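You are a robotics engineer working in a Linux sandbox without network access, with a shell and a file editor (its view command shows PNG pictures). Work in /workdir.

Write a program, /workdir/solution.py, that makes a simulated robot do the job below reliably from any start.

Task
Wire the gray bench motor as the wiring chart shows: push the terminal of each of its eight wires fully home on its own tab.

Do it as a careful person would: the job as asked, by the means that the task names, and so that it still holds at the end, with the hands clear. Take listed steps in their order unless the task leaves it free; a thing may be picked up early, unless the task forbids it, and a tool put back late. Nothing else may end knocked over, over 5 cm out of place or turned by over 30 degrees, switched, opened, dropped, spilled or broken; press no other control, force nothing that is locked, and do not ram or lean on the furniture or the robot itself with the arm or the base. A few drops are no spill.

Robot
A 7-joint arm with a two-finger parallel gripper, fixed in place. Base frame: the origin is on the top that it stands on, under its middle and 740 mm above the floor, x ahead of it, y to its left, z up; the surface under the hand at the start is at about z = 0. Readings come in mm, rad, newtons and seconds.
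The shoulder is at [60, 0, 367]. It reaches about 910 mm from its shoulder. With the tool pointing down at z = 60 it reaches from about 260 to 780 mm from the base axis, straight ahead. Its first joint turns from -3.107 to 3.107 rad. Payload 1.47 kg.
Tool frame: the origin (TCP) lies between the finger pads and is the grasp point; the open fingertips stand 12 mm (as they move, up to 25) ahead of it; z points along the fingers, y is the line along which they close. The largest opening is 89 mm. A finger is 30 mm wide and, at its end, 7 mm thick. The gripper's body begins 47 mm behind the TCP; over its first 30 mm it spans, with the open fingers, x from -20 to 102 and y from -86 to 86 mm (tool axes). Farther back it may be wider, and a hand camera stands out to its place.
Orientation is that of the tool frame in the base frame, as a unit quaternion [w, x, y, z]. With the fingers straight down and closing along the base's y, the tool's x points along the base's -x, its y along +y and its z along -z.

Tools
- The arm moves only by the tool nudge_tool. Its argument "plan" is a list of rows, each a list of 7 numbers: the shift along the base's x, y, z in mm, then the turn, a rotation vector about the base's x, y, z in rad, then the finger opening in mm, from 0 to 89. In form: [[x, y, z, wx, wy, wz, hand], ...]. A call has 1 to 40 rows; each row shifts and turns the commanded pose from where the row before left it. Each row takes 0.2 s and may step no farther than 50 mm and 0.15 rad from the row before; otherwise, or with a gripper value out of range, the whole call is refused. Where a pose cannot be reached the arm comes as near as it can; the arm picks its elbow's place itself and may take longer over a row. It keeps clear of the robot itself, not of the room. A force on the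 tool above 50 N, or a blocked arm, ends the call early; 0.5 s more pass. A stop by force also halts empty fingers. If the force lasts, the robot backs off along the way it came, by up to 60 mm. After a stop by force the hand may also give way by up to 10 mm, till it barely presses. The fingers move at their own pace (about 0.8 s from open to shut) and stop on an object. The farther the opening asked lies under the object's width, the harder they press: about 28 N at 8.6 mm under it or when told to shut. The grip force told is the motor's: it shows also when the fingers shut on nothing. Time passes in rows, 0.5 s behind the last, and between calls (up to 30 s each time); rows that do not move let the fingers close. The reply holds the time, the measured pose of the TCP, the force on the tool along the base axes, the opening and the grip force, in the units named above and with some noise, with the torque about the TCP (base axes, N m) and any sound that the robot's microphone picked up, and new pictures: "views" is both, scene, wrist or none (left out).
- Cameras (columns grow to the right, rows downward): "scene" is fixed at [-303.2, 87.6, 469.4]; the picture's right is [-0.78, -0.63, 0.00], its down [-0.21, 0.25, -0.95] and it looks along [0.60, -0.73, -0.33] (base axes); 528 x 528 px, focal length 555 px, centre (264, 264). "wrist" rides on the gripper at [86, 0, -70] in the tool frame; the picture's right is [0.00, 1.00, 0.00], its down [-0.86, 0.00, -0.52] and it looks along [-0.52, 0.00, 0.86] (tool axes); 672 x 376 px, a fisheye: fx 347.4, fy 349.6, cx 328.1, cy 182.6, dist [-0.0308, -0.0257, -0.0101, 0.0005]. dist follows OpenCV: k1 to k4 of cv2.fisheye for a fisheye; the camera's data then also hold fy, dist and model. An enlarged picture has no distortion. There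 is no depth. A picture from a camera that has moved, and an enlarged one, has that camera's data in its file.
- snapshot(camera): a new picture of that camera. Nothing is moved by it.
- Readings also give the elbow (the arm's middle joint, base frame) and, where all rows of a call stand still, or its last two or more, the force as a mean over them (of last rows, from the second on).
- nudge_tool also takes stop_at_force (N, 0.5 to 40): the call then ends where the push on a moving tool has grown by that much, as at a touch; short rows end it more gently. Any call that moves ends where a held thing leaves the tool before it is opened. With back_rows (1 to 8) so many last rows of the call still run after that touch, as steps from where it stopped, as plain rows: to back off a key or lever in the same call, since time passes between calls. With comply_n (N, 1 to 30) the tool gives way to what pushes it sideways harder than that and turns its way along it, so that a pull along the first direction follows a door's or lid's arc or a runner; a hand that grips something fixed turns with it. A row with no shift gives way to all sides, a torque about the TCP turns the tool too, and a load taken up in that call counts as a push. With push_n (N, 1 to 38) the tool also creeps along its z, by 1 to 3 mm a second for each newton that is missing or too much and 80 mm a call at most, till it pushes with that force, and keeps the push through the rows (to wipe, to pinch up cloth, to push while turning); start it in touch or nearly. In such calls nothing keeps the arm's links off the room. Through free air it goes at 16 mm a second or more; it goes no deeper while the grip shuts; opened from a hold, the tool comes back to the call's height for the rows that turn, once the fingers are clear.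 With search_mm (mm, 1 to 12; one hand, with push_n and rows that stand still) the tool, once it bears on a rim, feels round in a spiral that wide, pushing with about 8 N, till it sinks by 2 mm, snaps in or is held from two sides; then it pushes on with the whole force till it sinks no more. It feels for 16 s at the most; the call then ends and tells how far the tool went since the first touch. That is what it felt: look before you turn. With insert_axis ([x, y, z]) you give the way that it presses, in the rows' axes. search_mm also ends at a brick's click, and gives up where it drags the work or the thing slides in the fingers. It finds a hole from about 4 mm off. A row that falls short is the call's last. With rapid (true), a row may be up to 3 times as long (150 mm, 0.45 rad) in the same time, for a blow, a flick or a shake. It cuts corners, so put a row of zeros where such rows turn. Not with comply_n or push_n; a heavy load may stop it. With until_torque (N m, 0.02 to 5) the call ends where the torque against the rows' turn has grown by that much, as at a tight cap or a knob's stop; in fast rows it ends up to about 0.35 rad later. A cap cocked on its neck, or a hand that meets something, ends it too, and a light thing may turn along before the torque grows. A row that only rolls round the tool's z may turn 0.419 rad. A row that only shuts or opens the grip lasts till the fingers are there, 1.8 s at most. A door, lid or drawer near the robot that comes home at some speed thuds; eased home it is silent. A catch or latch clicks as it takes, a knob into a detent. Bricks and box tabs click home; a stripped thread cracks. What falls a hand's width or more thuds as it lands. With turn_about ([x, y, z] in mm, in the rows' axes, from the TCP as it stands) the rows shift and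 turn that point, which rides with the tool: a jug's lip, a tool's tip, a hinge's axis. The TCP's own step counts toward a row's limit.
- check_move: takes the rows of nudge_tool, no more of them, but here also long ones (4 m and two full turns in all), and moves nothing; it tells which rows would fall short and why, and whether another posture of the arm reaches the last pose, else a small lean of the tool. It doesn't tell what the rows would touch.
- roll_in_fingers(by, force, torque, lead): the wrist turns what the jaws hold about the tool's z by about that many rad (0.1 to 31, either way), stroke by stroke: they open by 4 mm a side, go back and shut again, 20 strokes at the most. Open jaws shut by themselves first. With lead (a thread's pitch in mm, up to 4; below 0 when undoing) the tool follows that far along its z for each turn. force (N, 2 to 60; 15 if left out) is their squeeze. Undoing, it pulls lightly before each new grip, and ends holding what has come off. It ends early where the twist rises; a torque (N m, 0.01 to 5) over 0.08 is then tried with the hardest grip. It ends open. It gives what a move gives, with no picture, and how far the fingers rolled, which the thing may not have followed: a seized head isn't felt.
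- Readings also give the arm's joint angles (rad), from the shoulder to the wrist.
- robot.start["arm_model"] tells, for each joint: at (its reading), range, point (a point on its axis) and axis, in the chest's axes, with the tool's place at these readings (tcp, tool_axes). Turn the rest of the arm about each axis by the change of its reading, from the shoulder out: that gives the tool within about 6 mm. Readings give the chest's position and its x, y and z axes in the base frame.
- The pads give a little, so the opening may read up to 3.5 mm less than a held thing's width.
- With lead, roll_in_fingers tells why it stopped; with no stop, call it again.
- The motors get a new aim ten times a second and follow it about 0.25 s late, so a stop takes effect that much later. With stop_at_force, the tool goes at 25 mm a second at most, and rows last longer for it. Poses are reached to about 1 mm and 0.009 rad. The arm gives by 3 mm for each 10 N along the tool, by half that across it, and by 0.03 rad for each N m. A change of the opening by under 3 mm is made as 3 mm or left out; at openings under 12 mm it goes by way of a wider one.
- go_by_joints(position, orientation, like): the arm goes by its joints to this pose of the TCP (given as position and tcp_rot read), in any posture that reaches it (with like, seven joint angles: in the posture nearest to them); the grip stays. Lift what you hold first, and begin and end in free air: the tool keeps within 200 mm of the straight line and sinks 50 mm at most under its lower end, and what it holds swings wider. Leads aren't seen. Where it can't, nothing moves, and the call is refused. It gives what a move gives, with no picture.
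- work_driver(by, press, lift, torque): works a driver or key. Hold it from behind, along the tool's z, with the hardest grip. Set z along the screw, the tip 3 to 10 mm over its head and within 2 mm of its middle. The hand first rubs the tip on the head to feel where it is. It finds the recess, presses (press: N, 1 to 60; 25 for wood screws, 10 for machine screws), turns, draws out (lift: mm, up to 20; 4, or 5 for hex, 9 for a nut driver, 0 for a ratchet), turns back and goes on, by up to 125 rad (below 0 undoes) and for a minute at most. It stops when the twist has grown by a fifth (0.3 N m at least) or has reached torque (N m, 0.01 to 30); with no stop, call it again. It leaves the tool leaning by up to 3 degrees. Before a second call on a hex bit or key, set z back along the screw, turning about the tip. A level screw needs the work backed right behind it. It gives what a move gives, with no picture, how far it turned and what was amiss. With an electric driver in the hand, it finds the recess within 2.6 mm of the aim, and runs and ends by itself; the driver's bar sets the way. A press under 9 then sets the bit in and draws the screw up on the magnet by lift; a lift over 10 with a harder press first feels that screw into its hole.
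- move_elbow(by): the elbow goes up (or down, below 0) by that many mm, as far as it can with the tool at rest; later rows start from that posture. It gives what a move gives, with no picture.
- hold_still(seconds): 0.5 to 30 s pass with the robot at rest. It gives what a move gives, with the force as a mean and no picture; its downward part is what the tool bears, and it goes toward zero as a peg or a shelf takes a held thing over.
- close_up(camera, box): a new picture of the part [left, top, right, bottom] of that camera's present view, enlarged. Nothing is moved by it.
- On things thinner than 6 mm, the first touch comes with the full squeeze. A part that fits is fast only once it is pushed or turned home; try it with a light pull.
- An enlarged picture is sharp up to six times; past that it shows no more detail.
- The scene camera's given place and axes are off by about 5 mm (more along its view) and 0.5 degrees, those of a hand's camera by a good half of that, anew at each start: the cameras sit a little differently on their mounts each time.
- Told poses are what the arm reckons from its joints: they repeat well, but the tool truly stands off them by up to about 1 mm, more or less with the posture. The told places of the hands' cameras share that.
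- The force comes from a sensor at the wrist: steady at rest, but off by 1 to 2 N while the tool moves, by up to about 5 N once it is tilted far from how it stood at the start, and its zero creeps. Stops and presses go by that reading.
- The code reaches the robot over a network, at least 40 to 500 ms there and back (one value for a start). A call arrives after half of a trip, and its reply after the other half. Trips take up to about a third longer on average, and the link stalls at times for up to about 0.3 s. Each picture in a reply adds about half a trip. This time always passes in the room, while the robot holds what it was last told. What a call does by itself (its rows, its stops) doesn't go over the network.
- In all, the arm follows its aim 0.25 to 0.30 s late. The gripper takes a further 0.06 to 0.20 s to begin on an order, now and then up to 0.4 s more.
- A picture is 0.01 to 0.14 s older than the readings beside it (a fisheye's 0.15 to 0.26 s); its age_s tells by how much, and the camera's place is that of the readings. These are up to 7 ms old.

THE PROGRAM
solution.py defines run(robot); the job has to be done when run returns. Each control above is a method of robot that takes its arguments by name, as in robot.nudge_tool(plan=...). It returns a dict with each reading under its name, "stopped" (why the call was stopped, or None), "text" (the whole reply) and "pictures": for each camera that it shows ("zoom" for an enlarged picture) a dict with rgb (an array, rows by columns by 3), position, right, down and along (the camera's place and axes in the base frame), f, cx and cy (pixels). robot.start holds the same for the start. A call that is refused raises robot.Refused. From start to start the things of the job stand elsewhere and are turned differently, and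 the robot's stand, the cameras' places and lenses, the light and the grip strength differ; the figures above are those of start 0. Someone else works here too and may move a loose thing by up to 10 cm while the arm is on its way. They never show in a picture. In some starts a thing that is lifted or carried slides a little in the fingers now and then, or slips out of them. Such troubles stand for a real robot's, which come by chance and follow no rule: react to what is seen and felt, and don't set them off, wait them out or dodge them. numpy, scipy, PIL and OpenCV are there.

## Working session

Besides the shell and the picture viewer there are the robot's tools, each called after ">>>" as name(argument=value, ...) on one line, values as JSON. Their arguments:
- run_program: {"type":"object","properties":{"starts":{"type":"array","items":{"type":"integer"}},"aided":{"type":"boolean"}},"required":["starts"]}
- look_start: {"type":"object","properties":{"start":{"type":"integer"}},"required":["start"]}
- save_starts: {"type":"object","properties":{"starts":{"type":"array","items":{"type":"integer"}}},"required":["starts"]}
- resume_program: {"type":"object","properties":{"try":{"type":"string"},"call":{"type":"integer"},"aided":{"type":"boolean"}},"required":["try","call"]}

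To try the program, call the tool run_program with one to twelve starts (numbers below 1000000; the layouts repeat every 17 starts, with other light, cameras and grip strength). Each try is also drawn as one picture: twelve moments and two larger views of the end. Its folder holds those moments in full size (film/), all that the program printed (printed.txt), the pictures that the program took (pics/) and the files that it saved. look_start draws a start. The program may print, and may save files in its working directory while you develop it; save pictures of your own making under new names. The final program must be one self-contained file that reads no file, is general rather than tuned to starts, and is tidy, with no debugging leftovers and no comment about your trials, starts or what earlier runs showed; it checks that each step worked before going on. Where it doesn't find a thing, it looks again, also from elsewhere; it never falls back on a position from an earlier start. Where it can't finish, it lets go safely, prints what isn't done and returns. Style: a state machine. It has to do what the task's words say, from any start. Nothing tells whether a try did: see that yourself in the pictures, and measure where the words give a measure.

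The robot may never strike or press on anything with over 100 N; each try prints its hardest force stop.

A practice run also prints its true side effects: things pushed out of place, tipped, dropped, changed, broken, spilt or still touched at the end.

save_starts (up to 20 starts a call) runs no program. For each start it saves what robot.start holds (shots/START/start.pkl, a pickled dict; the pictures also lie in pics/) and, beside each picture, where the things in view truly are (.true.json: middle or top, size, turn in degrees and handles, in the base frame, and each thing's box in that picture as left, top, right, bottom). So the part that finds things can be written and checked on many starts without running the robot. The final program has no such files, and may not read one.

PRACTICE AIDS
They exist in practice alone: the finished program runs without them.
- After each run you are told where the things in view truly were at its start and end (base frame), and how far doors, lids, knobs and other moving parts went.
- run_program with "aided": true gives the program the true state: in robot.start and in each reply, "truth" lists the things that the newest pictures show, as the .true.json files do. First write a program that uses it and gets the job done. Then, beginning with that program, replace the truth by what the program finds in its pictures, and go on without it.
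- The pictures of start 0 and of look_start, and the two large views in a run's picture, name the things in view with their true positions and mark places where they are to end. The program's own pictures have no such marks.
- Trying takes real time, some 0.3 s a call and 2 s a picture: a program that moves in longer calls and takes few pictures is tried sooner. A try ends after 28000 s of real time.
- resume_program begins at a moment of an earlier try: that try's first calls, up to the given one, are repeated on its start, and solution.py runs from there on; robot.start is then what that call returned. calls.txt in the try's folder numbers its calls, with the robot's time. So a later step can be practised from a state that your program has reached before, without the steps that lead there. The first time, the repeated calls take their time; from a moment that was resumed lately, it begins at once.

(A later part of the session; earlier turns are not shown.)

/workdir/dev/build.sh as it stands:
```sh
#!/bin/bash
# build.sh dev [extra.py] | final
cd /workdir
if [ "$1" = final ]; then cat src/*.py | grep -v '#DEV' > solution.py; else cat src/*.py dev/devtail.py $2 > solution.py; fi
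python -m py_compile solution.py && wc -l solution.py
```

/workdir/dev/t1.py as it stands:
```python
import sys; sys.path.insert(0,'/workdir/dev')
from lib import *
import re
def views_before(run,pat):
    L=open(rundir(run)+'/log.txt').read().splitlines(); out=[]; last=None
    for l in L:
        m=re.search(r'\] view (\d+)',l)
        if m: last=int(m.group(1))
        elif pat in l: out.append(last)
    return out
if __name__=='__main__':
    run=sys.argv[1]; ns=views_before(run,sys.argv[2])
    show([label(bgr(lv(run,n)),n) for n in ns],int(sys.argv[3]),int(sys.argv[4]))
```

```bash
cd /workdir; sed -n 250,560p src/70_job.py; cat src/90_run.py; python dev/sm.py '052*'
```

```text
                if room >= CLEARANCE and (purpose != PLUG or plugging_tool(tab, grasp.hold, points)):
                    grasp.cost += 12 * max(5 - room, 0)
                    yield grasp
        grasps = sorted(itertools.islice(with_room(), 40), key=lambda grasp: grasp.cost)
        tool = self.arm.first_in_reach(grasp.tool for grasp in grasps)
        return next((grasp for grasp in grasps if grasp.tool is tool), None)

    def choose(self):
        """Picks the next terminal to plug in or, where it has no room for that, to lay down elsewhere."""
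        tabs = [tab for tab in WIRING_ORDER if self.tries[tab] < TRIES_PER_WIRE]
        due = [tab for tab in tabs if tab in self.due]
        options = [(tab, MOVE, 200) for tab in tabs if tab in self.loose and tab not in due and self.gets_shut_in(tab)]
        for tab in self.carried.intersection(due):
            options += [(tab, PLUG, 130), (tab, MOVE, 90), (tab, FETCH, 300)]
        for limit, tab in itertools.product((170, 350, np.inf), due):
            # A terminal that is hard to take is not put off, since the other wires would shut it in.
            misses = sum(self.failures[tab, kind] for kind in TERMINAL_GRASPS)
            options += [(tab, PLUG, limit + 120 * self.moves[tab]), (tab, FETCH, 100 * (misses - 1)),
                        (tab, MOVE, limit + 60 + 75 * misses - 40 * self.moves[tab]),
                        (tab, FETCH, limit - 200 + 150 * misses)]
        best_grasp = lru_cache(self.best_grasp)
        for tab, purpose, limit in options:
            grasp = limit > 0 and best_grasp(tab, purpose)
            note('plan', tab, purpose, limit, dev_grasp(grasp))  #DEV
            if grasp and grasp.cost < limit:
                self.tab, self.purpose, self.grasp = tab, purpose, grasp
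                return self.approach_wire if purpose == FETCH else self.approach
        self.dead_ends += 1
        if self.dead_ends > DEAD_ENDS:
            raise GiveUp('no way was found to take a terminal')
        return self.survey

    def gets_shut_in(self, tab):
        """Whether a terminal of the upper row had better be moved before the lower row is wired."""
        terminal = self.loose[tab]
        free = lies_free(terminal, tab, obstacles(self.wired_before(tab)), (0, 4, -4))
        return self.tries[tab] < 3 and (not free or under_loops(terminal) > 8 * self.moves[tab])

    # -- taking it

    def approach(self):
        """Looks at the chosen terminal from close by and plans the grasp again from that."""
        arm, tab = self.arm, self.tab
        self.tries[tab] += 1
        low, high = way_out(self.grasp.tool)
        arm.move(high, opening=self.grasp.opening)
        arm.move(low, careful=True)
        view = arm.look(self.loose[tab].p + corners((-38, 38, -38, 38, 0, 0)))
        terminal = self.bench.refine(tab, self.loose[tab], view)
        if terminal is None:
            return self.withdraw
        self.loose[tab] = terminal
        self.bench.narrow(view)
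        self.grasp = self.purpose == PLUG and self.best_grasp(tab, PLUG)
        if not self.grasp:
            self.purpose, self.grasp = MOVE, self.best_grasp(tab, MOVE)
        note('replan', tab, self.purpose == PLUG, dev_grasp(self.grasp))  #DEV
        if not self.grasp:
            return self.withdraw
        if np.linalg.norm(turn_between(low.R, self.grasp.tool.R)) > 0.3:
            arm.move(high, way_out(self.grasp.tool)[1])
        return self.part_wires

    def approach_wire(self):
        """Comes down to just above the place at which the chosen terminal's wire is to be pinched."""
        tool = self.grasp.tool
        self.tries[self.tab] += 1
        note('replan', self.tab, False, dev_grasp(self.grasp))  #DEV
        low, high = way_out(tool)
        self.arm.move(high, opening=self.grasp.opening)
        self.arm.move(low, tool @ Pose([0, 0, -12]), careful=True)
        dev_look(self)  #DEV
        return self.pick

    def part_wires(self):
        """Comes down to just above the terminal, pushing aside the wires that hang over it."""
        arm, grasp = self.arm, self.grasp
        way = sweep(grasp, self.loose[self.tab], self.loops, obstacles(self.neighbours(self.tab)))
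        if way:
            start, end = way
            note('sweep', start.p - end.p)  #DEV
            low, high = way_out(start)
            arm.move(way_out(grasp.tool)[1], high)
            arm.grip(SHUT)
            arm.move(low, start, end, careful=True)
            arm.grip(grasp.opening)
            dev_look(self)  #DEV
        else:
            arm.move(way_out(grasp.tool)[0], grasp.tool @ Pose([0, 0, -12]), opening=grasp.opening, careful=True)
        return self.pick

    def pick(self):
        """Comes down round the terminal, feeling for what lies under the fingers, and shuts them."""
        arm, grasp = self.arm, self.grasp
        self.failures[self.tab, grasp.kind] += 1
        arm.rest()
        if grasp.kind == 'ends':
            # Bearing down a little keeps the wire from lifting a finger over the barrel.
            arm.feel(grasp.tool.shifted([0, 0, -1.2]), 8, 2)
        elif grasp.kind != 'sleeve' and finger_height(grasp.tool, grasp.opening) > 1.2:
            arm.feel(grasp.tool, 8, 2)
        else:
            if not arm.feel(grasp.tool.shifted([0, 0, 1.5]), 4, 3):
                arm.feel(grasp.tool.shifted([0, 0, -3.5]), 3, 0.5)
            arm.nudge([0, 0, FLOOR_GAP])
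        note('down', arm.pose.p - grasp.tool.p)  #DEV
        depth = arm.pose.inverse()(grasp.tool(grasp.hold.p))[2]
        if depth > max(fingertip(2 * HALF_WIDTH) + 1.1, grasp.hold.p[2] + 2.5 * (grasp.kind == 'sleeve')):
            return self.withdraw
        arm.grip(grasp.squeeze)
        if not grasp.fits(arm.width):
            return self.let_go
        if self.purpose == FETCH:
            return self.draw_out
        self.hold = Pose([grasp.hold.p[0], 0, depth], grasp.hold.R)
        self.grasps[self.tab] = grasp
        if arm.width > 2 * HALF_WIDTH + 1.2 or depth > fingertip(2 * HALF_WIDTH) + 0.3:
            self.purpose = MOVE     # held askew or by its very top, it would not stand the push
        return self.lift if self.purpose == PLUG else self.set_down

    def forget_misses(self):
        """Where a terminal has been moved to, each way of taking it is worth a new try."""
        for kind in TERMINAL_GRASPS:
            self.failures[self.tab, kind] = 0

    def draw_out(self):
        """Drags the terminal away from the motor by its wire, as far as that has slack."""
        arm, start = self.arm, self.arm.pose
        arm.feel(start.shifted([-10, 0, 20]), 3)
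        if arm.feel(start.shifted([-80, 0, 25]), 3, 3):
            arm.nudge([6, 0, 0])
        arm.feel(arm.pose.shifted([0, 0, 8 - finger_height(arm.pose, 17)]), 3)
        self.forget_misses()
        return self.let_go

    def resting_tools(self):
        """Places for the hand at which the terminal that it holds comes to lie free, the best first."""
        tab, terminal, opening = self.tab, self.loose[self.tab], self.grasp.opening
        others = self.neighbours(tab)
        now, later = obstacles(others), obstacles(others + self.wired_before(tab))

        def extra_cost(pose):
            unmoved = self.purpose != PLUG and np.linalg.norm(pose.p - terminal.p) < 12 * (1 + self.moves[tab])
            return 100 * unmoved + 8 * is_upper(tab) * max(under_loops(pose) + 12, 0)
        for poses in resting_places(terminal, *self.wires(tab), now[len(MOTOR_POINTS):], extra_cost):
            tool = laying_tool(poses[0], self.hold, opening)
            if (abs(self.arm.twist(tool)) < 160 and all(lies_free(pose, tab, later) for pose in poses)
                    and clearance(tool, opening, now) >= 2 * CLEARANCE):
                note('rest', poses[0].p, round(attitude(poses[0])[0]))  #DEV
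                yield tool

    def set_down(self):
        arm = self.arm
        rest = arm.first_in_reach(self.resting_tools()) or self.grasp.tool
        height = max(arm.pose.p[2] + 12, (TABS[self.tab, 2] + 50) * (self.tab in self.carried))
        arm.move(raised_to(arm.pose, height), raised_to(rest, height), rest @ Pose([0, 0, -8]), careful=True)
        arm.feel(rest, 4, 3)
        if self.holding:
            self.carried.discard(self.tab)
        self.moves[self.tab] += 1
        self.forget_misses()
        return self.let_go

    def put_back(self):
        """Returns to where the terminal was taken, which slackens whatever wire holds the hand back."""
        self.arm.feel(raised_to(self.grasp.tool, self.arm.pose.p[2]), 6)
        self.arm.feel(self.grasp.tool, 4, 3)
        return self.let_go

    def let_go(self):
        arm = self.arm
        arm.grip(max(17.0, arm.opening, arm.width + 6 * arm.squeezing))
        self.hold = None
        return self.withdraw

    def withdraw(self):
        arm = self.arm
        if arm.pose.p[2] < CLEAR_HEIGHT - 10:
            low, high = way_out(arm.pose)
            arm.move(low if low.p[2] < CLEAR_HEIGHT and arm.reaches(low) else high, careful=True)
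            arm.move(high)
        row_done = len(self.due) == 4 and self.seated != self.inspected
        return self.inspect if row_done or not self.due else self.survey

    # -- plugging it in

    def check_hold(self, then):
        """Measures how the terminal sits in the fingers, and goes on only if it can be plugged in like that."""
        arm = self.arm
        view = arm.look((arm.pose @ self.hold)(corners((-26, 24, -17, 17, -6, 6))))
        if not self.holding:
            return self.let_go
        hold = measure_hold(view, self.hold)
        note('hold', self.hold.p, hold and hold.p, arm.width, dev_truth(self, view))  #DEV
        if hold is None:
            return self.set_down
        self.hold, self.home = hold, plugging_tool(self.tab, hold, obstacles(self.neighbours(self.tab)))
        return then if self.home else self.set_down

    def lift(self):
        """Draws the terminal out from under the wires that hang there, so that none of them is taken along."""
        raised = self.arm.pose @ Pose([0, 0, -8])
        aside = sidestep(raised, self.loops, obstacles(self.neighbours(self.tab)), 58, 46)
        note('sidestep', aside.p - raised.p)  #DEV
        self.arm.move(raised, aside, aside @ Pose([0, 0, -22]), careful=True)
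        return self.check_hold(self.carry)

    def carry(self):
        """Takes the terminal high over the other wires to just before its tab."""
        arm, home = self.arm, self.home
        self.carried.add(self.tab)
        over = home.shifted([-48, 0, 28])
        if arm.pose.p[0] < -90:
            # Far from the motor the wire has no slack for going straight up.
            raised = arm.pose.shifted((over.p - arm.pose.p) * [0.25, 0.25, 1])
        else:
            raised = arm.pose @ Pose([0, 0, arm.pose.p[2] - over.p[2]])
        arm.move(raised, over, home.shifted([-28, 0, 20]), home.shifted([-21, 0, 0]), careful=True)
        return self.check_hold(self.push)

    def press(self, home):
        """Pushes in steps, giving way to the sides, till the terminal snaps on; returns whether it then holds."""
        arm = self.arm
        arm.nudge(home.p - arm.pose.p)
        aim, lean, snapped = home.p, np.zeros(3), False
        for _ in range(12):
            snapped, force = snapped or 'snap' in str(arm.reading.get('heard')), arm.force
            short = home.p[0] - arm.pose.p[0]
            if -force[0] > (16 if snapped else 12 if short > 8.5 else PUSH_LIMIT) or short < -6:
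                break
            step, error = PUSH_STEP + force * [0, 0.3, 0.3], turn_between(arm.pose.R, home.R)
            arm.nudge(step, 1.5, error)
            aim, lean = aim + step, lean + error
        arm.nudge(arm.pose.p - aim, 4, -lean)
        short = home.p[0] - arm.pose.p[0]
        before, zero = arm.pose.p[0], arm.force[0]
        arm.nudge([-3.5, 0, 0], 4)
        pull, given = arm.force[0] - zero, before - arm.pose.p[0]
        note('pushed', snapped, arm.pose.p - home.p, 'pull', round(pull, 1), round(given, 1), arm.force)  #DEV
        arm.nudge([3.5, 0, 0], 4)
        return pull > 2 and given < 1 and (short < 4 if snapped else abs(short) < 1.5)

    def push(self):
        """Pushes the terminal onto its tab; one that jams is tried from another height, or taken anew."""
        arm, tab = self.arm, self.tab
        home = self.home.shifted([0, 0, PUSH_HEIGHTS[self.jams[tab] % len(PUSH_HEIGHTS)]])
        arm.move(home.shifted([-14, 0, 0]), careful=True)
        arm.rest()
        if self.press(home):
            self.seated.add(tab)
            return self.release
        self.jams[tab] += 1
        slid = arm.pose.p[0] > home.p[0] + 2.5
        arm.feel(self.home.shifted([-21, 0, 0]), 25)
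        return self.check_hold(self.set_down if slid or self.jams[tab] % 3 == 0 else self.push)

    def release(self):
        """Lets go and leaves backward, from under the upper tabs."""
        arm = self.arm
        arm.grip(17.0)
        self.hold = None
        self.inspected.discard(self.tab)
        at = arm.pose.shifted([min(-30 - arm.pose.p[0], -4), 0, 3])
        arm.move(at, at @ Pose([0, 0, -10]), at.shifted([-20, 0, 0]) @ Pose([0, 0, -35]), careful=True)
        return self.withdraw

    # -- checking the work

    def inspect(self):
        """Looks at the wired tabs from three sides for a terminal that sits askew or not fully home."""
        views = [self.arm.look_from(pose, WIRED_BOARD) for pose in INSPECTION_POSES]
        found = {tab: measure_seat(views, seat(tab)) for tab in sorted(self.seated)}
        depth = max(np.median([pose.p[0] for pose in found.values() if pose] or [0]), -HALF_LENGTH - 1)
        self.inspected = set(self.seated)
        self.confirmed = {tab for tab, pose in found.items() if pose and np.hypot(*attitude(pose)[:2]) < 4.5
                          and depth - pose.p[0] < (0.8 if self.reseats[tab] else 0.5)}
        for tab, pose in found.items():
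            home = reseating_tool(tab, obstacles(self.neighbours(tab)))
            if tab not in self.confirmed and home and self.reseats[tab] < RESEATS_PER_WIRE:
                self.tab, self.home, self.skew = tab, home, attitude(pose)[0] if pose else 0.0
                return self.reseat
        return self.survey if self.due else self.stand_clear

    def reseat(self):
        """Takes a terminal on its tab once more, sets it straight and pushes it home."""
        arm, home, foot = self.arm, self.home, Pose(TABS[self.tab])
        self.reseats[self.tab] += 1
        self.inspected.discard(self.tab)
        around = foot @ Pose([-1.5, 0, 0], turn('z', self.skew)) @ foot.inverse() @ home
        behind = around.shifted([-7, 0, 0])
        low, high = way_out(behind)
        arm.move(high, opening=19.0)
        arm.move(low, behind, around, careful=True)
        arm.grip(0.0)
        if arm.width < 5:
            return self.release
        arm.feel(home.shifted([-1, 0, 0]), 25)
        return self.release if self.reseats[self.tab] == 1 and self.press(home) else self.unplug

    def unplug(self):
        """Draws a terminal that will not go fully home off its tab, to plug it in anew."""
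        tab = self.tab
        self.seated.discard(tab)
        self.grasp, self.purpose, self.hold = self.grasps[tab], PLUG, self.home.inverse() @ seat(tab)
        self.loose[tab] = self.grasp.tool @ self.grasp.hold
        self.arm.feel(self.home.shifted([-30, 0, 0]), 30, 3)
        return self.check_hold(self.carry)


def run(robot):
    Job(robot).run()
# 052_start440

c60 v15 t2 move SLV101 w23 x7 lean0.41,-0.0 rest-64,-102
c92 v19 t2 move SLV96 w23 x7 lean0.59,-0.07
c120 v23 t2 look0.69/0.89 move SLV95 w23 x7 lean0.58,-0.14 rest-76,6
c152 v27 find_motor TWISTED
c153 v27 t5 move ends66 w35 x10 lean0.31,0.03 rest-94,72
c182 v31 t2 move s88 w17 x-12 lean0.15,0.01 down3.1
c209 v35 t2 move SLV84 w23 x7 lean0.56,-0.21 rest-76,6
c240 v39 t2 plug s15 w19 x-12 hold0.94 x-0.0 p4 r0 snap0.9,-0.4,-0.9 END cpu 56.110095079 391s
# 052_start441

c60 v15 t2 move SLV76 w23 x7 lean0.59,0.05 rest-70,-96
c92 v19 t2 move SLV76 w23 x7 lean0.56,-0.17 rest-76,6
c124 v23 t2 move SLV81 w23 x7 lean0.45,-0.38 rest-76,6
c155 v27 find_motor TWISTED
c156 v27 t5 move ends73 w35 x10 lean0.31,-0.02 rest-76,96
c185 v31 t6 move s0 w17 x-4 rest-154,-24
c217 v35 t2 plug s86 w19 x-12 lean0.08,-0.09 BLOCKED F8
c246 v39 t2 move s140 w17 x14 lean0.3,0.23 rest-70,12
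c277 v43 t2 plug s12 w17 x-12 BLOCKED F14
c310 v48 t2 plug s122 w17 x-12 lean-0.04,-0.1 snap-0.1,-0.2,-0.3 END cpu 76.571052534 544s
# 052_start446

c59 v15 t2 move SLV77 w23 x7 lean0.59,0.04 rest-70,-150
c90 v19 t2 look0.66/0.77 move SLV82 w23 x-7 lean0.48,-0.16
c119 v23 t2 look0.62/0.9 move SLV87 w23 x7 lean0.5,-0.3 down1.08
c146 v27 find_motor TWISTED
c147 v27 t5 move s6 w17 x4 rest-100,42
c180 v31 t2 move SLV82 w23 x7 lean0.45,-0.38 rest-64,-150
c212 v35 t2 plug s3 w17 x-12 down2.26 hold0.79 x1.0 p4 r0 snap0.7,0.2,-0.3 END cpu 43.770438714 363s
# 052_start451

c60 v15 t2 move SLV80 w23 x7 lean0.58,-0.08 rest-82,-6
c93 v19 t2 move SLV78 w23 x7 lean0.57,-0.14 rest-82,0
c126 v23 t2 move SLV78 w23 x7 lean0.55,-0.21 rest-82,0
c158 v27 find_motor TWISTED
c159 v27 t5 move ends68 w35 x10 lean0.31,-0.01 rest-58,108
c189 v31 t6 move s28 w14 x-4 down2.29 rest-148,-90
c220 v35 t2 move SLV77 w23 x7 lean0.52,-0.28 rest-76,6
c252 v39 t2 plug s19 w17 x-12 lean0.07,-0.01 snap-0.2,-0.3,-0.1 END cpu 63.172121346 408s
# 052_start457

c59 v15 t2 move SLV101 w23 x7 lean0.5,0.0 rest-64,-84
c91 v19 t2 move SLV88 w23 x7 lean0.59,0.01 down-1.74 rest-64,-96
c124 v23 t2 move SLV98 w23 x7 lean0.59,-0.05 down-1.8 rest-64,-90
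c153 v27 find_motor TWISTED
c154 v27 t5 move ends66 w35 x10 lean0.31,0.03 rest-94,72
c183 v31 t2 plug s36 w17 x-12 lean0.11,0.05 snap0.6,-0.5,-0.5 END cpu 40.942924036 324s
# 052_start463

c59 v15 t2 move SLV79 w23 x7 lean0.59,0.04 rest-70,-150
c90 v19 find_motor TWISTED
c91 v19 t5 move s3 w17 x4 rest-76,96
c123 v23 t2 look0.6/0.79 move s90 w19 x-4 lean0.2,0.11 down0.99
c150 v27 t2 move SLV87 w23 x-7 lean0.48,-0.21 rest-64,-150 BLOCKED F1
c183 v31 t2 look0.55/0.94 move s163 w19 x-12 lean0.14,0.13
c211 v35 t2 move WIRE78 w17 x4 lean0.13,0.39
c242 v39 t2 look0.61/0.85 move SLV79 w23 x-10 lean0.42,-0.1 down-3.12 rest-64,-66
c273 v43 t2 look0.53/0.94 plug s251 w16 x-11 down1.01 rest-70,-150 BLOCKED F19
c305 v47 t2 move SLV71 w23 x7 lean0.09,0.32 down-1.29 rest-58,-150
c336 v51 t2 look0.69/0.72 plug s10 w17 x-12 down2.4 rest-52,-66
c368 v55 t2 look0.52/0.75 plug s97 w16 x-11 lean0.11,-0.09
c396 v59 t2 look0.55/0.67 plug s178 w17 x-11 lean-0.03,-0.12 down0.95
c427 v63 t2 move SLV71 w23 x7 lean0.12,0.39 down-1.43 rest-64,-144
c458 v67 t2 look0.63/0.79 plug s15 w17 x-12 down2.39
c486 v71 t2 look0.6/0.74 plug s275 w16 x-12 lean-0.09,0.24 down1.77
c514 v75 t2 look0.59/0.71 plug s381 w16 x-12 lean-0.09,0.24 down1.77
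c543 v79 t2 look0.56/0.74 plug s460 w16 x-12 lean-0.1,0.24 down1.87
c571 v83 t2 look0.52/0.75 plug s597 w16 x-12 lean-0.11,0.23 down1.88
c600 v87 t3 plug s1 w17 x-12 snap0.2,0.0,-0.4
c647 v93 t1 plug s0 w17 x-12 snap0.4,-0.5,-0.3
c693 v99 t0 plug s0 w17 x-12 snap0.1,-0.2,-0.2 BLOCKED no way was found to take a terminal END cpu 268.233526336 1264s
# 052_start474

c59 v15 t2 move SLV96 w23 x7 lean0.5,-0.0 rest-64,-102
c90 v19 find_motor TWISTED
c91 v19 t5 move ends67 w35 x10 lean0.31,0.02 rest-94,72
c120 v23 t3 plug s0 w17 x-12 snap0.9,-0.0,-0.8
c166 v29 t2 move s92 w19 x13 lean0.43,0.3 sweep0,0 down5.72
c197 v34 t2 move None
c217 v38 t2 move None
c237 v42 t2 move None
c258 v46 t2 move None
c278 v50 t2 move None
c298 v54 t2 move None
c319 v58 t2 move None
c339 v62 t2 move None
c359 v66 t2 move s270 w14 x13 lean0.38,0.37 sweep0,0 rest-70,-24 BLOCKED F8
c399 v71 t2 look0.5/0.57 plug s96 w14 x-11 sweep-30,0
c430 v76 t2 look0.56/0.62 plug s210 w14 x-11 sweep-36,-6
c461 v81 t2 look0.61/0.59 plug s252 w14 x-11 lean0.05,-0.11 sweep-42,-12
c492 v86 t2 move WIRE51 w17 x0
c517 v90 t2 move WIRE141 w17 x0
c542 v94 t2 move s419 w17 x13 lean0.5,0.19 sweep-30,-12
c576 v99 t1 plug s1 w17 x-12 hold0.9 x-0.25 p4 r0 snap-0.3,-0.4,0.2
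c622 v105 t0 plug s1 w17 x-12 snap0.5,-0.3,-0.5 BLOCKED no way was found to take a terminal END cpu 219.904716913 1210s
# 052_start480

c59 v15 t2 move SLV85 w23 x7 lean0.59,0.05 rest-70,-150
c91 v19 find_motor TWISTED
c92 v19 t5 move s6 w17 x4 rest-76,96
c124 v23 t2 look0.68/0.84 move SLV114 w23 x7 lean0.59,-0.13
c153 v27 t2 look0.65/0.68 plug s74 w14 x-12 lean0.13,0.21
c181 v31 t2 move WIRE98 w17 x0 lean0.06,0.2
c207 v35 t2 look0.57/0.88 move s224 w14 x14 lean0.48,0.32 rest-64,-144 rest-70,-144 rest-64,-150 rest-70,-138 rest-58,-150 rest-58,-144 rest-76,-138 rest-70,-150 rest-76,-132 rest-64,-138 rest-52,-150 rest-76,-144 rest-76,-150 rest-58,-138 rest-70,-132 rest-64,-144 short [ -50.28 -113.97 43.22] [ -65.2 -143.28 37.4 short [ -53.57 -118.18 43.62] [ -65.2 -143.28 37.4
c247 v39 t2 plug s22 w17 x-12 snap0.9,0.2,-0.2 END cpu 56.008614804 384s
```

```bash
cd /workdir; grep -n "" runs/052_start463/log.txt | sed -n '/c336/,/c460/p' | cut -c1-260 | head -120; ls runs/052_start463 runs/052_start463/pics | head -30; cat dev/vw.py
```

```text
339:[511s c336] plan 2 plug in 410 ('sides', 10, 19.0, [-12.0, 0.0, 22.3], [-0.0, 0.0])
340:[511s c336] == approach 2
341:   c337 n7 w19 [ -60.8 -158.2  185.2] yaw41.6 tilt0.2 F [-0.1  0.2 -0.7] 19.1 0.0 j0.0,-0.0,1.0,1.2  
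342:   c338 n20 w19 [ -60.6 -158.6   87.5] yaw41.6 tilt0.1 F [ 0.1 -0.  -0.7] 19.1 0.1 j0.0,-0.0,0.8,1.2  
343:[522s c340] view 51
344:[522s c340] close look [ -53.33 -147.42    3.3 ] 44.0 [0.03 1.34 0.  ] [0.69 0.73] free [ -54.09 -148.21    4.27] [44.  4. -0.] [0.72 0.86]
345:[522s c341] replan 2 True ('sides', 10, 17.0, [-12.0, 0.0, 22.3], [0.0, -0.0])
346:[522s c341] == part_wires 2
347:   c342 n12 w17 [ -61.8 -155.7   38. ] yaw44.2 tilt-0.4 F [ 0.3  0.  -0.6] 16.5 0.1 j0.0,-0.0,0.7,1.1  
348:[526s c342] == pick 2
349:   c344 n4 w17 [ -62.2 -156.5   27.9] yaw44.2 tilt0.2 F [-0.2  0.9  1.7] 16.1 0.0 j0.0,-0.0,0.7,1.1  
350:   c345 n12 w17 [ -62.  -156.4   27.9] yaw43.7 tilt0.1 F [-0.4  0.7  1.5] 16.1 0.0 j0.0,-0.0,0.7,1.1  stopped in row 8: the force on the tool changed by as much as was aske
351:   c346 n1 w17 [ -62.  -156.3   28. ] yaw43.7 tilt0.0 F [-0.   0.3  0.3] 16.5 0.1 j0.0,-0.0,0.7,1.1  
352:[532s c346] down [-0.05 -0.55  2.4 ]
353:   c347 n1 w0 [ -62.  -156.3   28. ] yaw43.7 tilt0.0 F [ 0.3  0.  -0.2] 12.3 23.7 j0.0,-0.0,0.7,1.1  
354:[533s c347] == set_down 2
355:[533s c347] rest [-52.  -66.    3.3] 9
356:   c349 n22 w0 [-64.1 -68.2  35.9] yaw9.3 tilt0.1 F [ 0.1 -0.1 -0.6] 12.3 23.3 j-0.1,0.2,0.5,1.6  
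357:   c350 n3 w0 [-63.6 -67.4  28. ] yaw8.9 tilt0.1 F [ 0.2 -0.1 -0.2] 12.3 23.9 j-0.1,0.2,0.5,1.6  
358:[541s c350] == let_go 2
359:   c351 n1 w18 [-64.2 -67.9  28.2] yaw8.9 tilt0.1 F [ 0.2 -0.2 -0.1] 18.5 0.0 j-0.1,0.2,0.5,1.6  
360:[542s c351] == withdraw 2
361:   c353 n13 w18 [-63.9 -67.6  90.5] yaw8.9 tilt0.1 F [ 0.3 -0.1 -0.3] 18.0 0.2 j-0.1,0.1,0.6,1.7  
362:   c354 n4 w18 [-65.1 -67.1 184.8] yaw9.0 tilt0.0 F [-0.   0.1 -0.8] 18.0 0.0 j-0.2,0.1,0.8,1.7  
363:[547s c354] == survey 2
364:   c356 n5 w89 [-51.9 -85.8 220.1] yaw-0.4 tilt-25.2 F [ 0.2 -0.1 -0.4] 88.9 0.0 j-0.3,-0.2,1.2,2.1  
365:[550s c358] view 52
366:   c360 n6 w89 [-51.6  85.3 219.6] yaw-0.3 tilt-25.2 F [ 0.2 -0.5 -0.5] 88.9 0.1 j-0.3,-0.3,1.1,2.4  
367:[553s c362] view 53
368:   c364 n6 w89 [-194.9   -0.4  194.8] yaw0.0 tilt7.6 F [ 0.3 -0.2 -0.7] 88.9 0.0 j-0.5,0.3,0.7,1.4  
369:[556s c366] view 54
370:[558s c367] elbow [-1.038, 0.178, -0.464, 2.258, 0.311, 0.74, 1.415] [-1.459, 0.159, -0.037, 2.264, 0.202, 0.724, 1.494] [-194.86   -0.37  195.29]
371:[558s c367] loose {2: (-53, -76, 6, -10, 13, -25), 3: (-81, -23, 3, 83, 0, 0), 1: (-102, -79, 3, 103, 0, 0), 0: (-205, -50, 3, 87, 0, 0), 5: (-80, 91, 3, -114, 0, 0), 4: (-102, 86, 3, -84, 0, 0), 6: (-143, -49, 3, 95, 0, 0), 7: (-150, 75, 3, -92, 0, 0)}
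372:[558s c367] == choose 2
373:[558s c368] plan 2 plug in 530 ('sides', 94, 16.0, [-11.2, 0.0, 23.8], [0.08, -0.14])
374:[558s c368] == approach 2
375:   c369 n5 w16 [-76.8 -52.8 184.3] yaw-11.2 tilt-0.2 F [ 0.  -0.6 -0.6] 16.1 0.1 j-0.1,0.0,0.8,2.1  
376:   c370 n20 w16 [-70.8 -62.4  90.5] yaw-11.2 tilt6.5 F [ 0.2 -0.2 -0.5] 16.1 0.0 j0.0,0.1,0.3,2.0  
377:[568s c372] view 55
378:[568s c372] close look [-49.14 -76.8    3.3 ] -9.9 [ 4.26 -0.94 -3.02] [0.52 0.64] free [-52.98 -76.     6.32] [-11.  13. -24.] [0.75 0.91]
379:[568s c373] replan 2 True ('sides', 97, 16.0, [-11.3, -0.0, 23.5], [0.11, -0.09])
380:[568s c373] == part_wires 2
381:   c374 n12 w16 [-67.4 -70.8  40.3] yaw-11.1 tilt7.2 F [ 0.4 -0.1 -0.3] 16.1 0.1 j0.1,0.1,0.3,2.0  
382:[572s c374] == pick 2
383:   c376 n4 w16 [-66.6 -71.8  29.1] yaw-11.1 tilt7.2 F [ 0.5 -0.4 -0.4] 16.1 0.1 j0.1,0.1,0.3,2.0  
384:   c377 n9 w16 [-66.5 -71.9  28.1] yaw-11.6 tilt6.8 F [0.6 0.2 0.7] 16.1 0.0 j0.1,0.1,0.3,2.0  stopped in row 7: the force on the tool changed by as much as was aske
385:   c378 n1 w16 [-66.5 -71.9  28.2] yaw-11.6 tilt6.8 F [0.5 0.1 0.5] 16.1 0.0 j0.1,0.1,0.3,2.0  
386:[578s c378] down [-0.1  -0.23 -0.05]
387:   c379 n1 w0 [-66.4 -72.1  30.4] yaw-11.7 tilt6.5 F [0.  1.2 3.5] 0.0 18.9 j0.0,0.1,0.3,2.0  stopped in row 1: the held thing left the tool; the commanded pose is 
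388:[579s c379] == let_go 2
389:   c380 n1 w17 [-66.4 -72.   30.3] yaw-11.7 tilt6.5 F [ 0.1 -0.1 -0. ] 16.7 0.1 j0.0,0.1,0.3,2.0  
390:[580s c380] == withdraw 2
391:   c382 n13 w17 [-72.4 -66.8  91.5] yaw-11.7 tilt6.5 F [ 0.7 -0.5 -0.4] 16.7 0.1 j0.0,0.1,0.4,2.0  
392:   c383 n4 w17 [-79.7 -60.4 185. ] yaw-11.5 tilt0.0 F [ 0.4 -0.2 -0.8] 16.7 0.0 j-0.0,0.0,0.8,2.1  
393:[585s c383] == survey 2
394:   c385 n5 w89 [-52.5 -84.6 219.9] yaw-0.1 tilt-24.8 F [ 0.4 -0.4 -0.6] 88.4 0.0 j-0.1,-0.3,1.2,2.2  
395:[588s c387] view 56
396:   c389 n6 w89 [-52.8  85.5 220.3] yaw0.1 tilt-25.1 F [-0.   0.2 -0.6] 88.4 0.2 j-0.1,-0.4,1.1,2.4  
397:[592s c391] view 57
398:   c393 n6 w89 [-194.3   -0.4  194.3] yaw0.2 tilt6.9 F [ 0.4 -0.2 -0.8] 88.4 0.0 j-0.3,0.3,0.7,1.5  
399:[595s c395] view 58
400:[595s c395] loose {2: (-56, -83, 6, -13, 7, -18), 3: (-81, -23, 3, 83, 0, 0), 1: (-101, -79, 3, 103, 0, 0), 0: (-205, -51, 3, 87, 0, 0), 5: (-80, 91, 3, -115, 0, 0), 4: (-101, 85, 3, -84, 0, 0), 6: (-143, -49, 3, 94, 0, 0), 7: (-150, 75, 3, -91, 0, 0)}
401:[595s c395] == choose 2
402:[595s c396] plan 2 plug in 530 ('sides', 174, 17.0, [-11.2, 0.0, 21.8], [-0.03, -0.12])
403:[595s c396] == approach 2
404:   c397 n5 w17 [-64.1 -62.6 184.7] yaw-13.6 tilt-0.1 F [ 0.  -0.  -0.9] 17.2 0.0 j-0.2,0.1,0.8,2.1  
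405:   c398 n20 w17 [-63.5 -70.4  88.7] yaw-13.4 tilt0.1 F [ 0.  -0.6 -0.7] 17.2 0.1 j-0.2,0.1,0.5,2.1  
406:[605s c400] view 59
407:[605s c400] close look [-54.11 -83.62   3.3 ] -10.7 [ 2.2  -0.28 -2.4 ] [0.55 0.67] free [-56.19 -83.2    5.7 ] [-12.   8. -21.] [0.67 0.9 ]
408:[605s c401] replan 2 True ('sides', 178, 17.0, [-11.1, 0.0, 21.8], [-0.03, -0.12])
409:[605s c401] == part_wires 2
410:   c402 n12 w17 [-65.8 -76.6  38.7] yaw-13.0 tilt-0.1 F [ 0.2 -0.2 -0.9] 17.2 0.0 j-0.2,0.1,0.4,2.1  
411:[610s c402] == pick 2
412:   c404 n4 w17 [-66.2 -77.9  28.9] yaw-12.9 tilt0.3 F [-0.2 -0.2 -0.3] 16.7 0.1 j-0.2,0.1,0.3,2.1  
413:   c405 n11 w17 [-65.8 -78.6  27.9] yaw-13.1 tilt0.2 F [0.1 0.4 1.1] 16.7 0.0 j-0.2,0.1,0.3,2.1  stopped in row 8: the force on the tool changed by as much as was aske
414:   c406 n1 w17 [-66.5 -77.7  28.3] yaw-12.9 tilt0.3 F [ 0.4 -0.5  0.2] 17.2 0.6 j-0.2,0.1,0.3,2.1  
415:[615s c406] down [-0.07  0.44  0.95]
416:   c407 n1 w0 [-66.3 -78.1  28.3] yaw-12.7 tilt0.0 F [-0.1 -0.4  0.2] 6.8 23.7 j-0.2,0.1,0.4,2.1  
417:[617s c407] == let_go 2
418:   c408 n1 w17 [-66.3 -78.5  29. ] yaw-12.7 tilt0.0 F [-0.2 -0.7  0.4] 16.7 0.1 j-0.2,0.1,0.4,2.1  
419:[618s c408] == withdraw 2
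420:   c410 n13 w17 [-65.6 -70.4  88.2] yaw-12.7 tilt0.0 F [ 0.1 -0.6 -0.6] 16.7 0.0 j-0.2,0.1,0.4,2.1  
421:   c411 n4 w17 [-62.9 -62.5 186.1] yaw-12.7 tilt0.2 F [ 0.3 -0.4 -0.7] 16.7 0.1 j-0.2,0.1,0.8,2.0  
422:[623s c411] == survey 2
423:   c413 n6 w89 [-51.8 -85.8 219.9] yaw-0.1 tilt-25.2 F [ 0.2 -0.2 -0.5] 88.9 0.1 j-0.3,-0.2,1.2,2.1  
424:[626s c415] view 60
425:   c417 n6 w89 [-51.8  85.3 219.7] yaw0.0 tilt-24.9 F [ 0.1 -0.3 -0.8] 88.9 0.0 j-0.3,-0.3,1.1,2.4  
426:[629s c419] view 61
427:   c421 n6 w89 [-194.7    0.7  195.2] yaw0.3 tilt7.0 F [ 0.1 -0.4 -0.6] 88.9 0.0 j-0.5,0.3,0.7,1.4  
428:[632s c423] view 62
429:[634s c424] elbow [-1.031, 0.175, -0.468, 2.264, 0.298, 0.735, 1.424] [-1.414, 0.154, -0.082, 2.269, 0.202, 0.721, 1.494] [-195.17    0.53  195.89]
430:[634s c424] loose {2: (-60, -83, 6, -17, -1, 63), 3: (-79, -16, 3, 85, 0, 0), 1: (-101, -79, 3, 103, 0, 0), 0: (-205, -50, 3, 88, 0, 0), 5: (-80, 91, 3, -115, 0, 0), 4: (-101, 85, 3, -84, 0, 0), 6: (-143, -49, 3, 95, 0, 0), 7: (-150, 75, 3, -91, 0, 0)}
431:[634s c424] == choose 2
432:[634s c425] plan 2 plug in 530 ('sides', 543, 16.0, [-11.9, 0.0, 23.0], [0.08, 0.25])
433:[634s c426] plan 2 draw out by its wire 100 ('wire', 196, 17.0, [0.0, 0.0, 18.6], [0.0, 0.0])
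434:[634s c427] plan 2 lay elsewhere 260 ('sleeve', 72, 23.0, [7.0, 5.5, 28.4], [0.11, 0.39])
435:[634s c427] == approach 2
436:   c428 n11 w23 [ -70.1 -141.   184.8] yaw72.3 tilt0.1 F [-0.2 -0.6 -1.1] 22.4 0.1 j0.1,-0.1,1.0,0.7  
437:   c429 n20 w23 [ -62.1 -114.8   92.6] yaw72.6 tilt23.8 F [-0.3 -0.4 -0.6] 22.4 0.1 j0.2,0.0,1.4,0.6  
438:[648s c431] view 63
439:[648s c431] close look [-59.61 -79.98   3.3 ] -17.6 [ 0.27  3.48 -3.15] [0.86 0.5 ] free [-60.69 -83.25   6.29] [-17.   0.  63.] [0.93 0.91]
440:[648s c432] replan 2 False ('sleeve', 71, 23.0, [7.0, 5.5, 28.4], [0.12, 0.39])
441:[648s c432] == part_wires 2
442:   c433 n11 w23 [-58.8 -95.   45.2] yaw72.8 tilt24.0 F [ 0.2 -0.6 -0.7] 22.4 0.0 j0.2,0.0,1.2,0.5  
443:[652s c433] == pick 2
444:   c435 n4 w23 [-58.  -90.   36.8] yaw72.8 tilt24.0 F [ 0.  -0.5 -0.7] 22.4 0.0 j0.2,0.0,1.2,0.5  
445:   c436 n11 w23 [-56.9 -89.8  33.7] yaw72.8 tilt23.9 F [-0.6 -0.2  0.2] 22.4 0.7 j0.2,0.0,1.2,0.5  stopped in row 11: the force on the tool changed by as much as was ask
446:   c437 n1 w23 [-57.  -90.   33.7] yaw72.8 tilt24.0 F [-0.2 -0.2 -0.1] 22.4 0.1 j0.2,0.0,1.2,0.5  
447:[658s c437] down [ 0.04 -0.19 -1.43]
448:   c438 n1 w10 [-57.1 -90.3  34.2] yaw72.8 tilt24.0 F [-0.6 -0.2  0.5] 16.5 16.2 j0.2,0.0,1.2,0.5  
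449:[659s c438] == set_down 2
450:[659s c438] rest [ -64.  -144.     3.3] 4
451:   c440 n18 w10 [ -64.9 -116.3   35.2] yaw94.4 tilt-39.5 F [ 0.4  0.1 -0.8] 16.5 15.1 j-0.6,-0.2,-0.5,0.8  
452:   c441 n3 w10 [ -65.  -121.    29.8] yaw93.5 tilt-39.2 F [ 0.6  0.6 -0.7] 16.5 14.9 j-0.6,-0.2,-0.5,0.8  
453:[666s c441] == let_go 2
454:   c442 n1 w22 [ -65.1 -121.    29.7] yaw93.5 tilt-39.2 F [ 0.3  0.  -0.8] 22.4 0.1 j-0.5,-0.2,-0.5,0.8  
455:[667s c442] == withdraw 2
456:   c444 n13 w22 [-68.3 -82.6  77.7] yaw93.5 tilt-39.2 F [ 0.  -0.5 -0.9] 22.4 0.0 j-0.7,-0.3,-0.5,0.9  
457:   c445 n6 w22 [-71.  -37.6 184.1] yaw93.6 tilt-0.2 F [-0.1 -0.  -1.1] 22.4 0.0 j0.2,-0.1,0.8,0.4  
458:[672s c445] == survey 2
runs/052_start463:
calls.txt
film
film.png
log.txt
pics
printed.txt
solution.py
v001.pkl
v002.pkl
v003.pkl
v004.pkl
v005.pkl
v006.pkl
v007.pkl
v008.pkl
v009.pkl
v010.pkl
v011.pkl
v012.pkl
v013.pkl
v014.pkl
v015.pkl
v016.pkl
v017.pkl
v018.pkl
v019.pkl
v020.pkl
v021.pkl
v022.pkl
import sys; sys.path.insert(0,'/workdir/dev')
from t1 import *
show([label(bgr(lv(sys.argv[1],int(k))),k) for k in sys.argv[4:]],int(sys.argv[2]),int(sys.argv[3]))
```

```bash
cd /workdir; python dev/vw.py 052_start463 3 420 51 52 55 59 63 64 && echo ok; grep -n "loose\|rest \|close look" runs/052_start463/log.txt | cut -c1-170 | head -70
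```

```text
ok
37:[48s c58] loose {2: (-25, -83, 3, 92, 0, 0), 3: (-82, -27, 3, 83, 0, 0), 1: (-101, -79, 3, 92, 0, 0), 0: (-205, -50, 3, 87, 0, 0), 5: (-78, 34, 3, -91, 0, 0), 4: (-102
42:[59s c63] close look [-25.19 -82.31   3.3 ] 93.8 [-0.01  0.27  0.  ] [0.94 0.95] free [-25.74 -82.36   3.6 ] [94. -0.  1.] [0.93 0.96]
52:[70s c70] rest [ -70.  -150.     3.3] 104
65:[98s c90] loose {2: (-21, -88, 3, 50, 0, 0), 3: (-82, -27, 3, 90, 0, 0), 1: (-101, -79, 3, 99, 0, 0), 0: (-205, -51, 3, 87, 0, 0), 5: (-78, 34, 3, -92, 0, 0), 4: (-102
74:[112s c95] close look [-78.78  34.2    3.3 ] -91.5 [-0.67 -0.14  0.  ] [0.95 0.77] free [-78.73  33.73   4.4 ] [-91.  -2.   3.] [0.93 0.87]
85:[124s c102] rest [-76.   96.    3.3] -116
101:[150s c122] loose {2: (-22, -88, 3, 52, 0, 0), 3: (-82, -27, 3, 91, 0, 0), 1: (-101, -79, 3, 99, 0, 0), 0: (-205, -50, 3, 87, 0, 0), 5: (-80, 91, 3, -114, 0, 0), 4: (
110:[163s c127] close look [-21.41 -84.4    3.3 ] 58.3 [0.27 3.85 0.  ] [0.6  0.52] free [-23.93 -87.41   5.75] [61. 11. -7.] [0.79 0.79]
130:[195s c149] loose {2: (-28, -78, 3, 43, 0, 0), 3: (-82, -27, 3, 90, 0, 0), 1: (-101, -79, 3, 106, 0, 0), 0: (-205, -51, 3, 87, 0, 0), 5: (-80, 91, 3, -115, 0, 0), 4: 
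139:[207s c154] close look [-25.89 -73.81   3.31] 47.0 [2.36 4.31 0.  ] [0.77 0.57] free [-29.7  -77.1    5.88] [49. 11.  3.] [0.9  0.87]
151:[228s c162] rest [ -64.  -150.     3.3] 68
167:[251s c181] loose {2: (-27, -77, 3, 38, 0, 0), 3: (-82, -27, 3, 91, 0, 0), 1: (-101, -79, 3, 106, 0, 0), 0: (-205, -51, 3, 88, 0, 0), 5: (-80, 91, 3, -114, 0, 0), 4: 
176:[265s c187] close look [-25.08 -73.88   3.31] 42.2 [1.91 3.56 0.  ] [0.55 0.6 ] free [-28.73 -76.81   6.02] [42. 11. 10.] [0.94 0.92]
198:[295s c210] loose {2: (-29, -74, 3, 49, 0, 0), 3: (-82, -27, 3, 91, 0, 0), 1: (-101, -79, 3, 106, 0, 0), 0: (-205, -50, 3, 88, 0, 0), 5: (-80, 91, 3, -115, 0, 0), 4: 
232:[345s c241] loose {2: (-78, -81, 8, 56, 8, 45), 3: (-82, -28, 3, 91, 0, 0), 1: (-101, -78, 3, 106, 0, 0), 0: (-205, -50, 3, 87, 0, 0), 5: (-80, 91, 3, -114, 0, 0), 4:
241:[360s c246] close look [-78.89 -80.45   3.3 ] 59.1 [-1.35  0.73 -4.95] [0.61 0.45] free [-78.78 -81.32   9.17] [56.  9. 45.] [0.85 0.74]
252:[372s c253] rest [-64.  -66.    3.3] 49
267:[397s c272] loose {2: (-63, -76, 6, 31, 6, 46), 3: (-82, -28, 3, 92, 0, 0), 1: (-101, -79, 3, 102, 0, 0), 0: (-205, -50, 3, 88, 0, 0), 5: (-80, 91, 3, -114, 0, 0), 4:
274:[413s c277] close look [-60.99 -74.1    3.3 ] 28.5 [ 2.24  1.4  -2.25] [0.53 0.54] free [-63.41 -74.98   6.34] [31.  9. 44.] [0.94 0.95]
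283:[423s c282] rest [ -70.  -150.     3.3] 57
302:[452s c303] loose {2: (-63, -82, 7, 6, 6, 58), 3: (-80, -27, 3, 87, 0, 0), 1: (-101, -79, 3, 103, 0, 0), 0: (-205, -50, 3, 88, 0, 0), 5: (-80, 91, 3, -115, 0, 0), 4: 
311:[472s c309] close look [-64.23 -78.59   3.3 ] 13.3 [-1.15  3.03 -3.23] [0.87 0.44] free [-63.88 -81.64   6.6 ] [ 6.  8. 57.] [0.93 0.92]
322:[485s c316] rest [ -58.  -150.     3.3] 32
337:[511s c335] loose {2: (-53, -149, 3, 42, 0, 0), 3: (-80, -25, 3, 86, 0, 0), 1: (-101, -79, 3, 102, 0, 0), 0: (-205, -50, 3, 88, 0, 0), 5: (-80, 91, 3, -115, 0, 0), 4:
344:[522s c340] close look [ -53.33 -147.42    3.3 ] 44.0 [0.03 1.34 0.  ] [0.69 0.73] free [ -54.09 -148.21    4.27] [44.  4. -0.] [0.72 0.86]
355:[533s c347] rest [-52.  -66.    3.3] 9
371:[558s c367] loose {2: (-53, -76, 6, -10, 13, -25), 3: (-81, -23, 3, 83, 0, 0), 1: (-102, -79, 3, 103, 0, 0), 0: (-205, -50, 3, 87, 0, 0), 5: (-80, 91, 3, -114, 0, 0),
378:[568s c372] close look [-49.14 -76.8    3.3 ] -9.9 [ 4.26 -0.94 -3.02] [0.52 0.64] free [-52.98 -76.     6.32] [-11.  13. -24.] [0.75 0.91]
400:[595s c395] loose {2: (-56, -83, 6, -13, 7, -18), 3: (-81, -23, 3, 83, 0, 0), 1: (-101, -79, 3, 103, 0, 0), 0: (-205, -51, 3, 87, 0, 0), 5: (-80, 91, 3, -115, 0, 0), 
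407:[605s c400] close look [-54.11 -83.62   3.3 ] -10.7 [ 2.2  -0.28 -2.4 ] [0.55 0.67] free [-56.19 -83.2    5.7 ] [-12.   8. -21.] [0.67 0.9 ]
430:[634s c424] loose {2: (-60, -83, 6, -17, -1, 63), 3: (-79, -16, 3, 85, 0, 0), 1: (-101, -79, 3, 103, 0, 0), 0: (-205, -50, 3, 88, 0, 0), 5: (-80, 91, 3, -115, 0, 0), 
439:[648s c431] close look [-59.61 -79.98   3.3 ] -17.6 [ 0.27  3.48 -3.15] [0.86 0.5 ] free [-60.69 -83.25   6.29] [-17.   0.  63.] [0.93 0.91]
450:[659s c438] rest [ -64.  -144.     3.3] 4
465:[683s c457] loose {2: (-60, -138, 3, 13, 0, 0), 3: (-79, -16, 3, 86, 0, 0), 1: (-101, -79, 3, 103, 0, 0), 0: (-205, -50, 3, 87, 0, 0), 5: (-80, 91, 3, -115, 0, 0), 4:
472:[694s c462] close look [ -59.89 -137.28    3.31] 12.8 [0.33 0.74 0.  ] [0.63 0.75] free [ -60.37 -137.49    4.29] [12.  0. 11.] [0.79 0.89]
494:[720s c485] loose {2: (-61, -136, 7, 20, 2, 61), 3: (-80, -16, 3, 86, 0, 0), 1: (-102, -79, 3, 103, 0, 0), 0: (-205, -50, 3, 87, 0, 0), 5: (-80, 91, 3, -115, 0, 0), 4
501:[736s c490] close look [ -59.49 -135.62    3.3 ] 20.2 [ 1.65  0.78 -3.86] [0.6  0.46] free [ -60.95 -136.68    6.7 ] [20.  1. 60.] [0.74 0.83]
523:[765s c513] loose {2: (-59, -138, 6, 20, 0, 58), 3: (-80, -16, 3, 86, 0, 0), 1: (-101, -79, 3, 103, 0, 0), 0: (-205, -50, 3, 88, 0, 0), 5: (-80, 92, 3, -115, 0, 0), 4
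530:[780s c518] close look [ -57.4 -136.5    3.3] 21.6 [ 1.31  1.68 -3.12] [0.59 0.43] free [ -58.58 -138.01    6.61] [21.  1. 59.] [0.71 0.86]
553:[808s c542] loose {2: (-58, -139, 7, 23, 1, 63), 3: (-80, -16, 3, 86, 0, 0), 1: (-102, -79, 3, 103, 0, 0), 0: (-205, -50, 3, 87, 0, 0), 5: (-80, 91, 3, -115, 0, 0), 4
560:[824s c547] close look [ -56.46 -137.57    3.3 ] 23.7 [ 1.43  1.2  -3.73] [0.56 0.44] free [ -57.49 -138.98    6.55] [23.  0. 63.] [0.74 0.83]
582:[851s c570] loose {2: (-57, -139, 8, 25, -1, 70), 3: (-80, -16, 3, 86, 0, 0), 1: (-101, -79, 3, 103, 0, 0), 0: (-205, -50, 3, 88, 0, 0), 5: (-80, 91, 3, -114, 0, 0), 
589:[865s c575] close look [ -53.67 -137.      3.3 ] 24.5 [ 3.31  1.77 -4.28] [0.52 0.37] free [ -56.77 -139.32    6.63] [25.  0. 69.] [0.75 0.9 ]
612:[894s c599] loose {2: (-57, -140, 7, 28, 3, 70), 3: (-80, -16, 3, 86, 0, 0), 1: (-102, -79, 3, 103, 0, 0), 0: (-205, -50, 3, 87, 0, 0), 5: (-80, 91, 3, -114, 0, 0), 4
619:[910s c604] close look [-80.71 -16.14   3.3 ] 86.8 [-1.16 -0.03 -0.  ] [0.93 0.71] free [-80.76 -16.07   3.13] [87.  1.  4.] [0.93 0.73]
666:[975s c646] loose {2: (-57, -140, 7, 27, 1, 67), 1: (-102, -79, 3, 103, 0, 0), 0: (-205, -51, 3, 87, 0, 0), 5: (-80, 91, 3, -114, 0, 0), 4: (-102, 85, 3, -84, 0, 0), 
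673:[999s c651] close look [-102.4   -79.11    3.3 ] 103.0 [-0.83 -0.14  0.  ] [0.9  0.72] free [-102.37  -79.25    3.33] [103.   1.   0.] [0.88 0.72]
719:[1064s c692] loose {2: (-65, -127, 6, -6, 0, 65), 0: (-205, -50, 3, 88, 0, 0), 5: (-80, 91, 3, -114, 0, 0), 4: (-101, 86, 3, -84, 0, 0), 6: (-143, -49, 3, 95, 0, 0), 
726:[1086s c697] close look [-206.03  -50.72    3.3 ] 87.9 [-1.22 -0.25 -0.  ] [0.96 0.74] free [-206.07  -50.83    3.37] [88.  2.  7.] [0.96 0.75]
772:[1154s c738] loose {2: (-65, -127, 7, -7, 0, 58), 5: (-80, 91, 3, -114, 0, 0), 4: (-101, 86, 3, -84, 0, 0), 6: (-143, -49, 3, 95, 0, 0), 7: (-150, 75, 3, -91, 0, 0)}
782:[1179s c751] loose {2: (-65, -127, 6, -7, -1, 60), 5: (-80, 91, 3, -114, 0, 0), 4: (-101, 86, 3, -84, 0, 0), 6: (-143, -49, 3, 95, 0, 0), 7: (-150, 75, 3, -92, 0, 0)}
791:[1204s c763] loose {2: (-65, -126, 7, -6, 0, 68), 5: (-80, 91, 3, -114, 0, 0), 4: (-102, 86, 3, -84, 0, 0), 6: (-143, -49, 3, 95, 0, 0), 7: (-150, 75, 3, -91, 0, 0)}
800:[1237s c775] loose {2: (-65, -127, 6, -6, 1, 63), 5: (-80, 91, 3, -114, 0, 0), 4: (-102, 86, 3, -84, 0, 0), 6: (-143, -49, 3, 95, 0, 0), 7: (-150, 75, 3, -91, 0, 0)}
```

View /workdir/v/a.png

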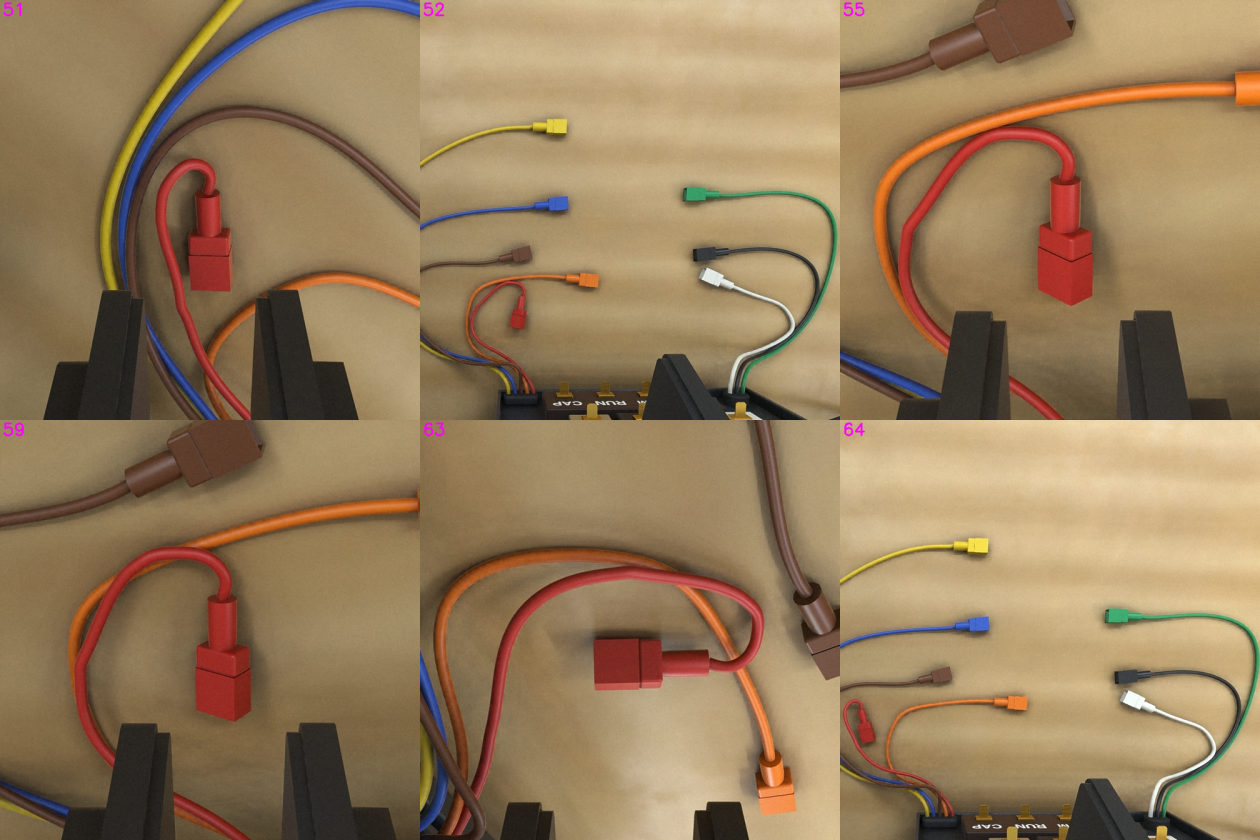

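```bash
cd /workdir; dev/build.sh dev
```

```text
1801 solution.py
```

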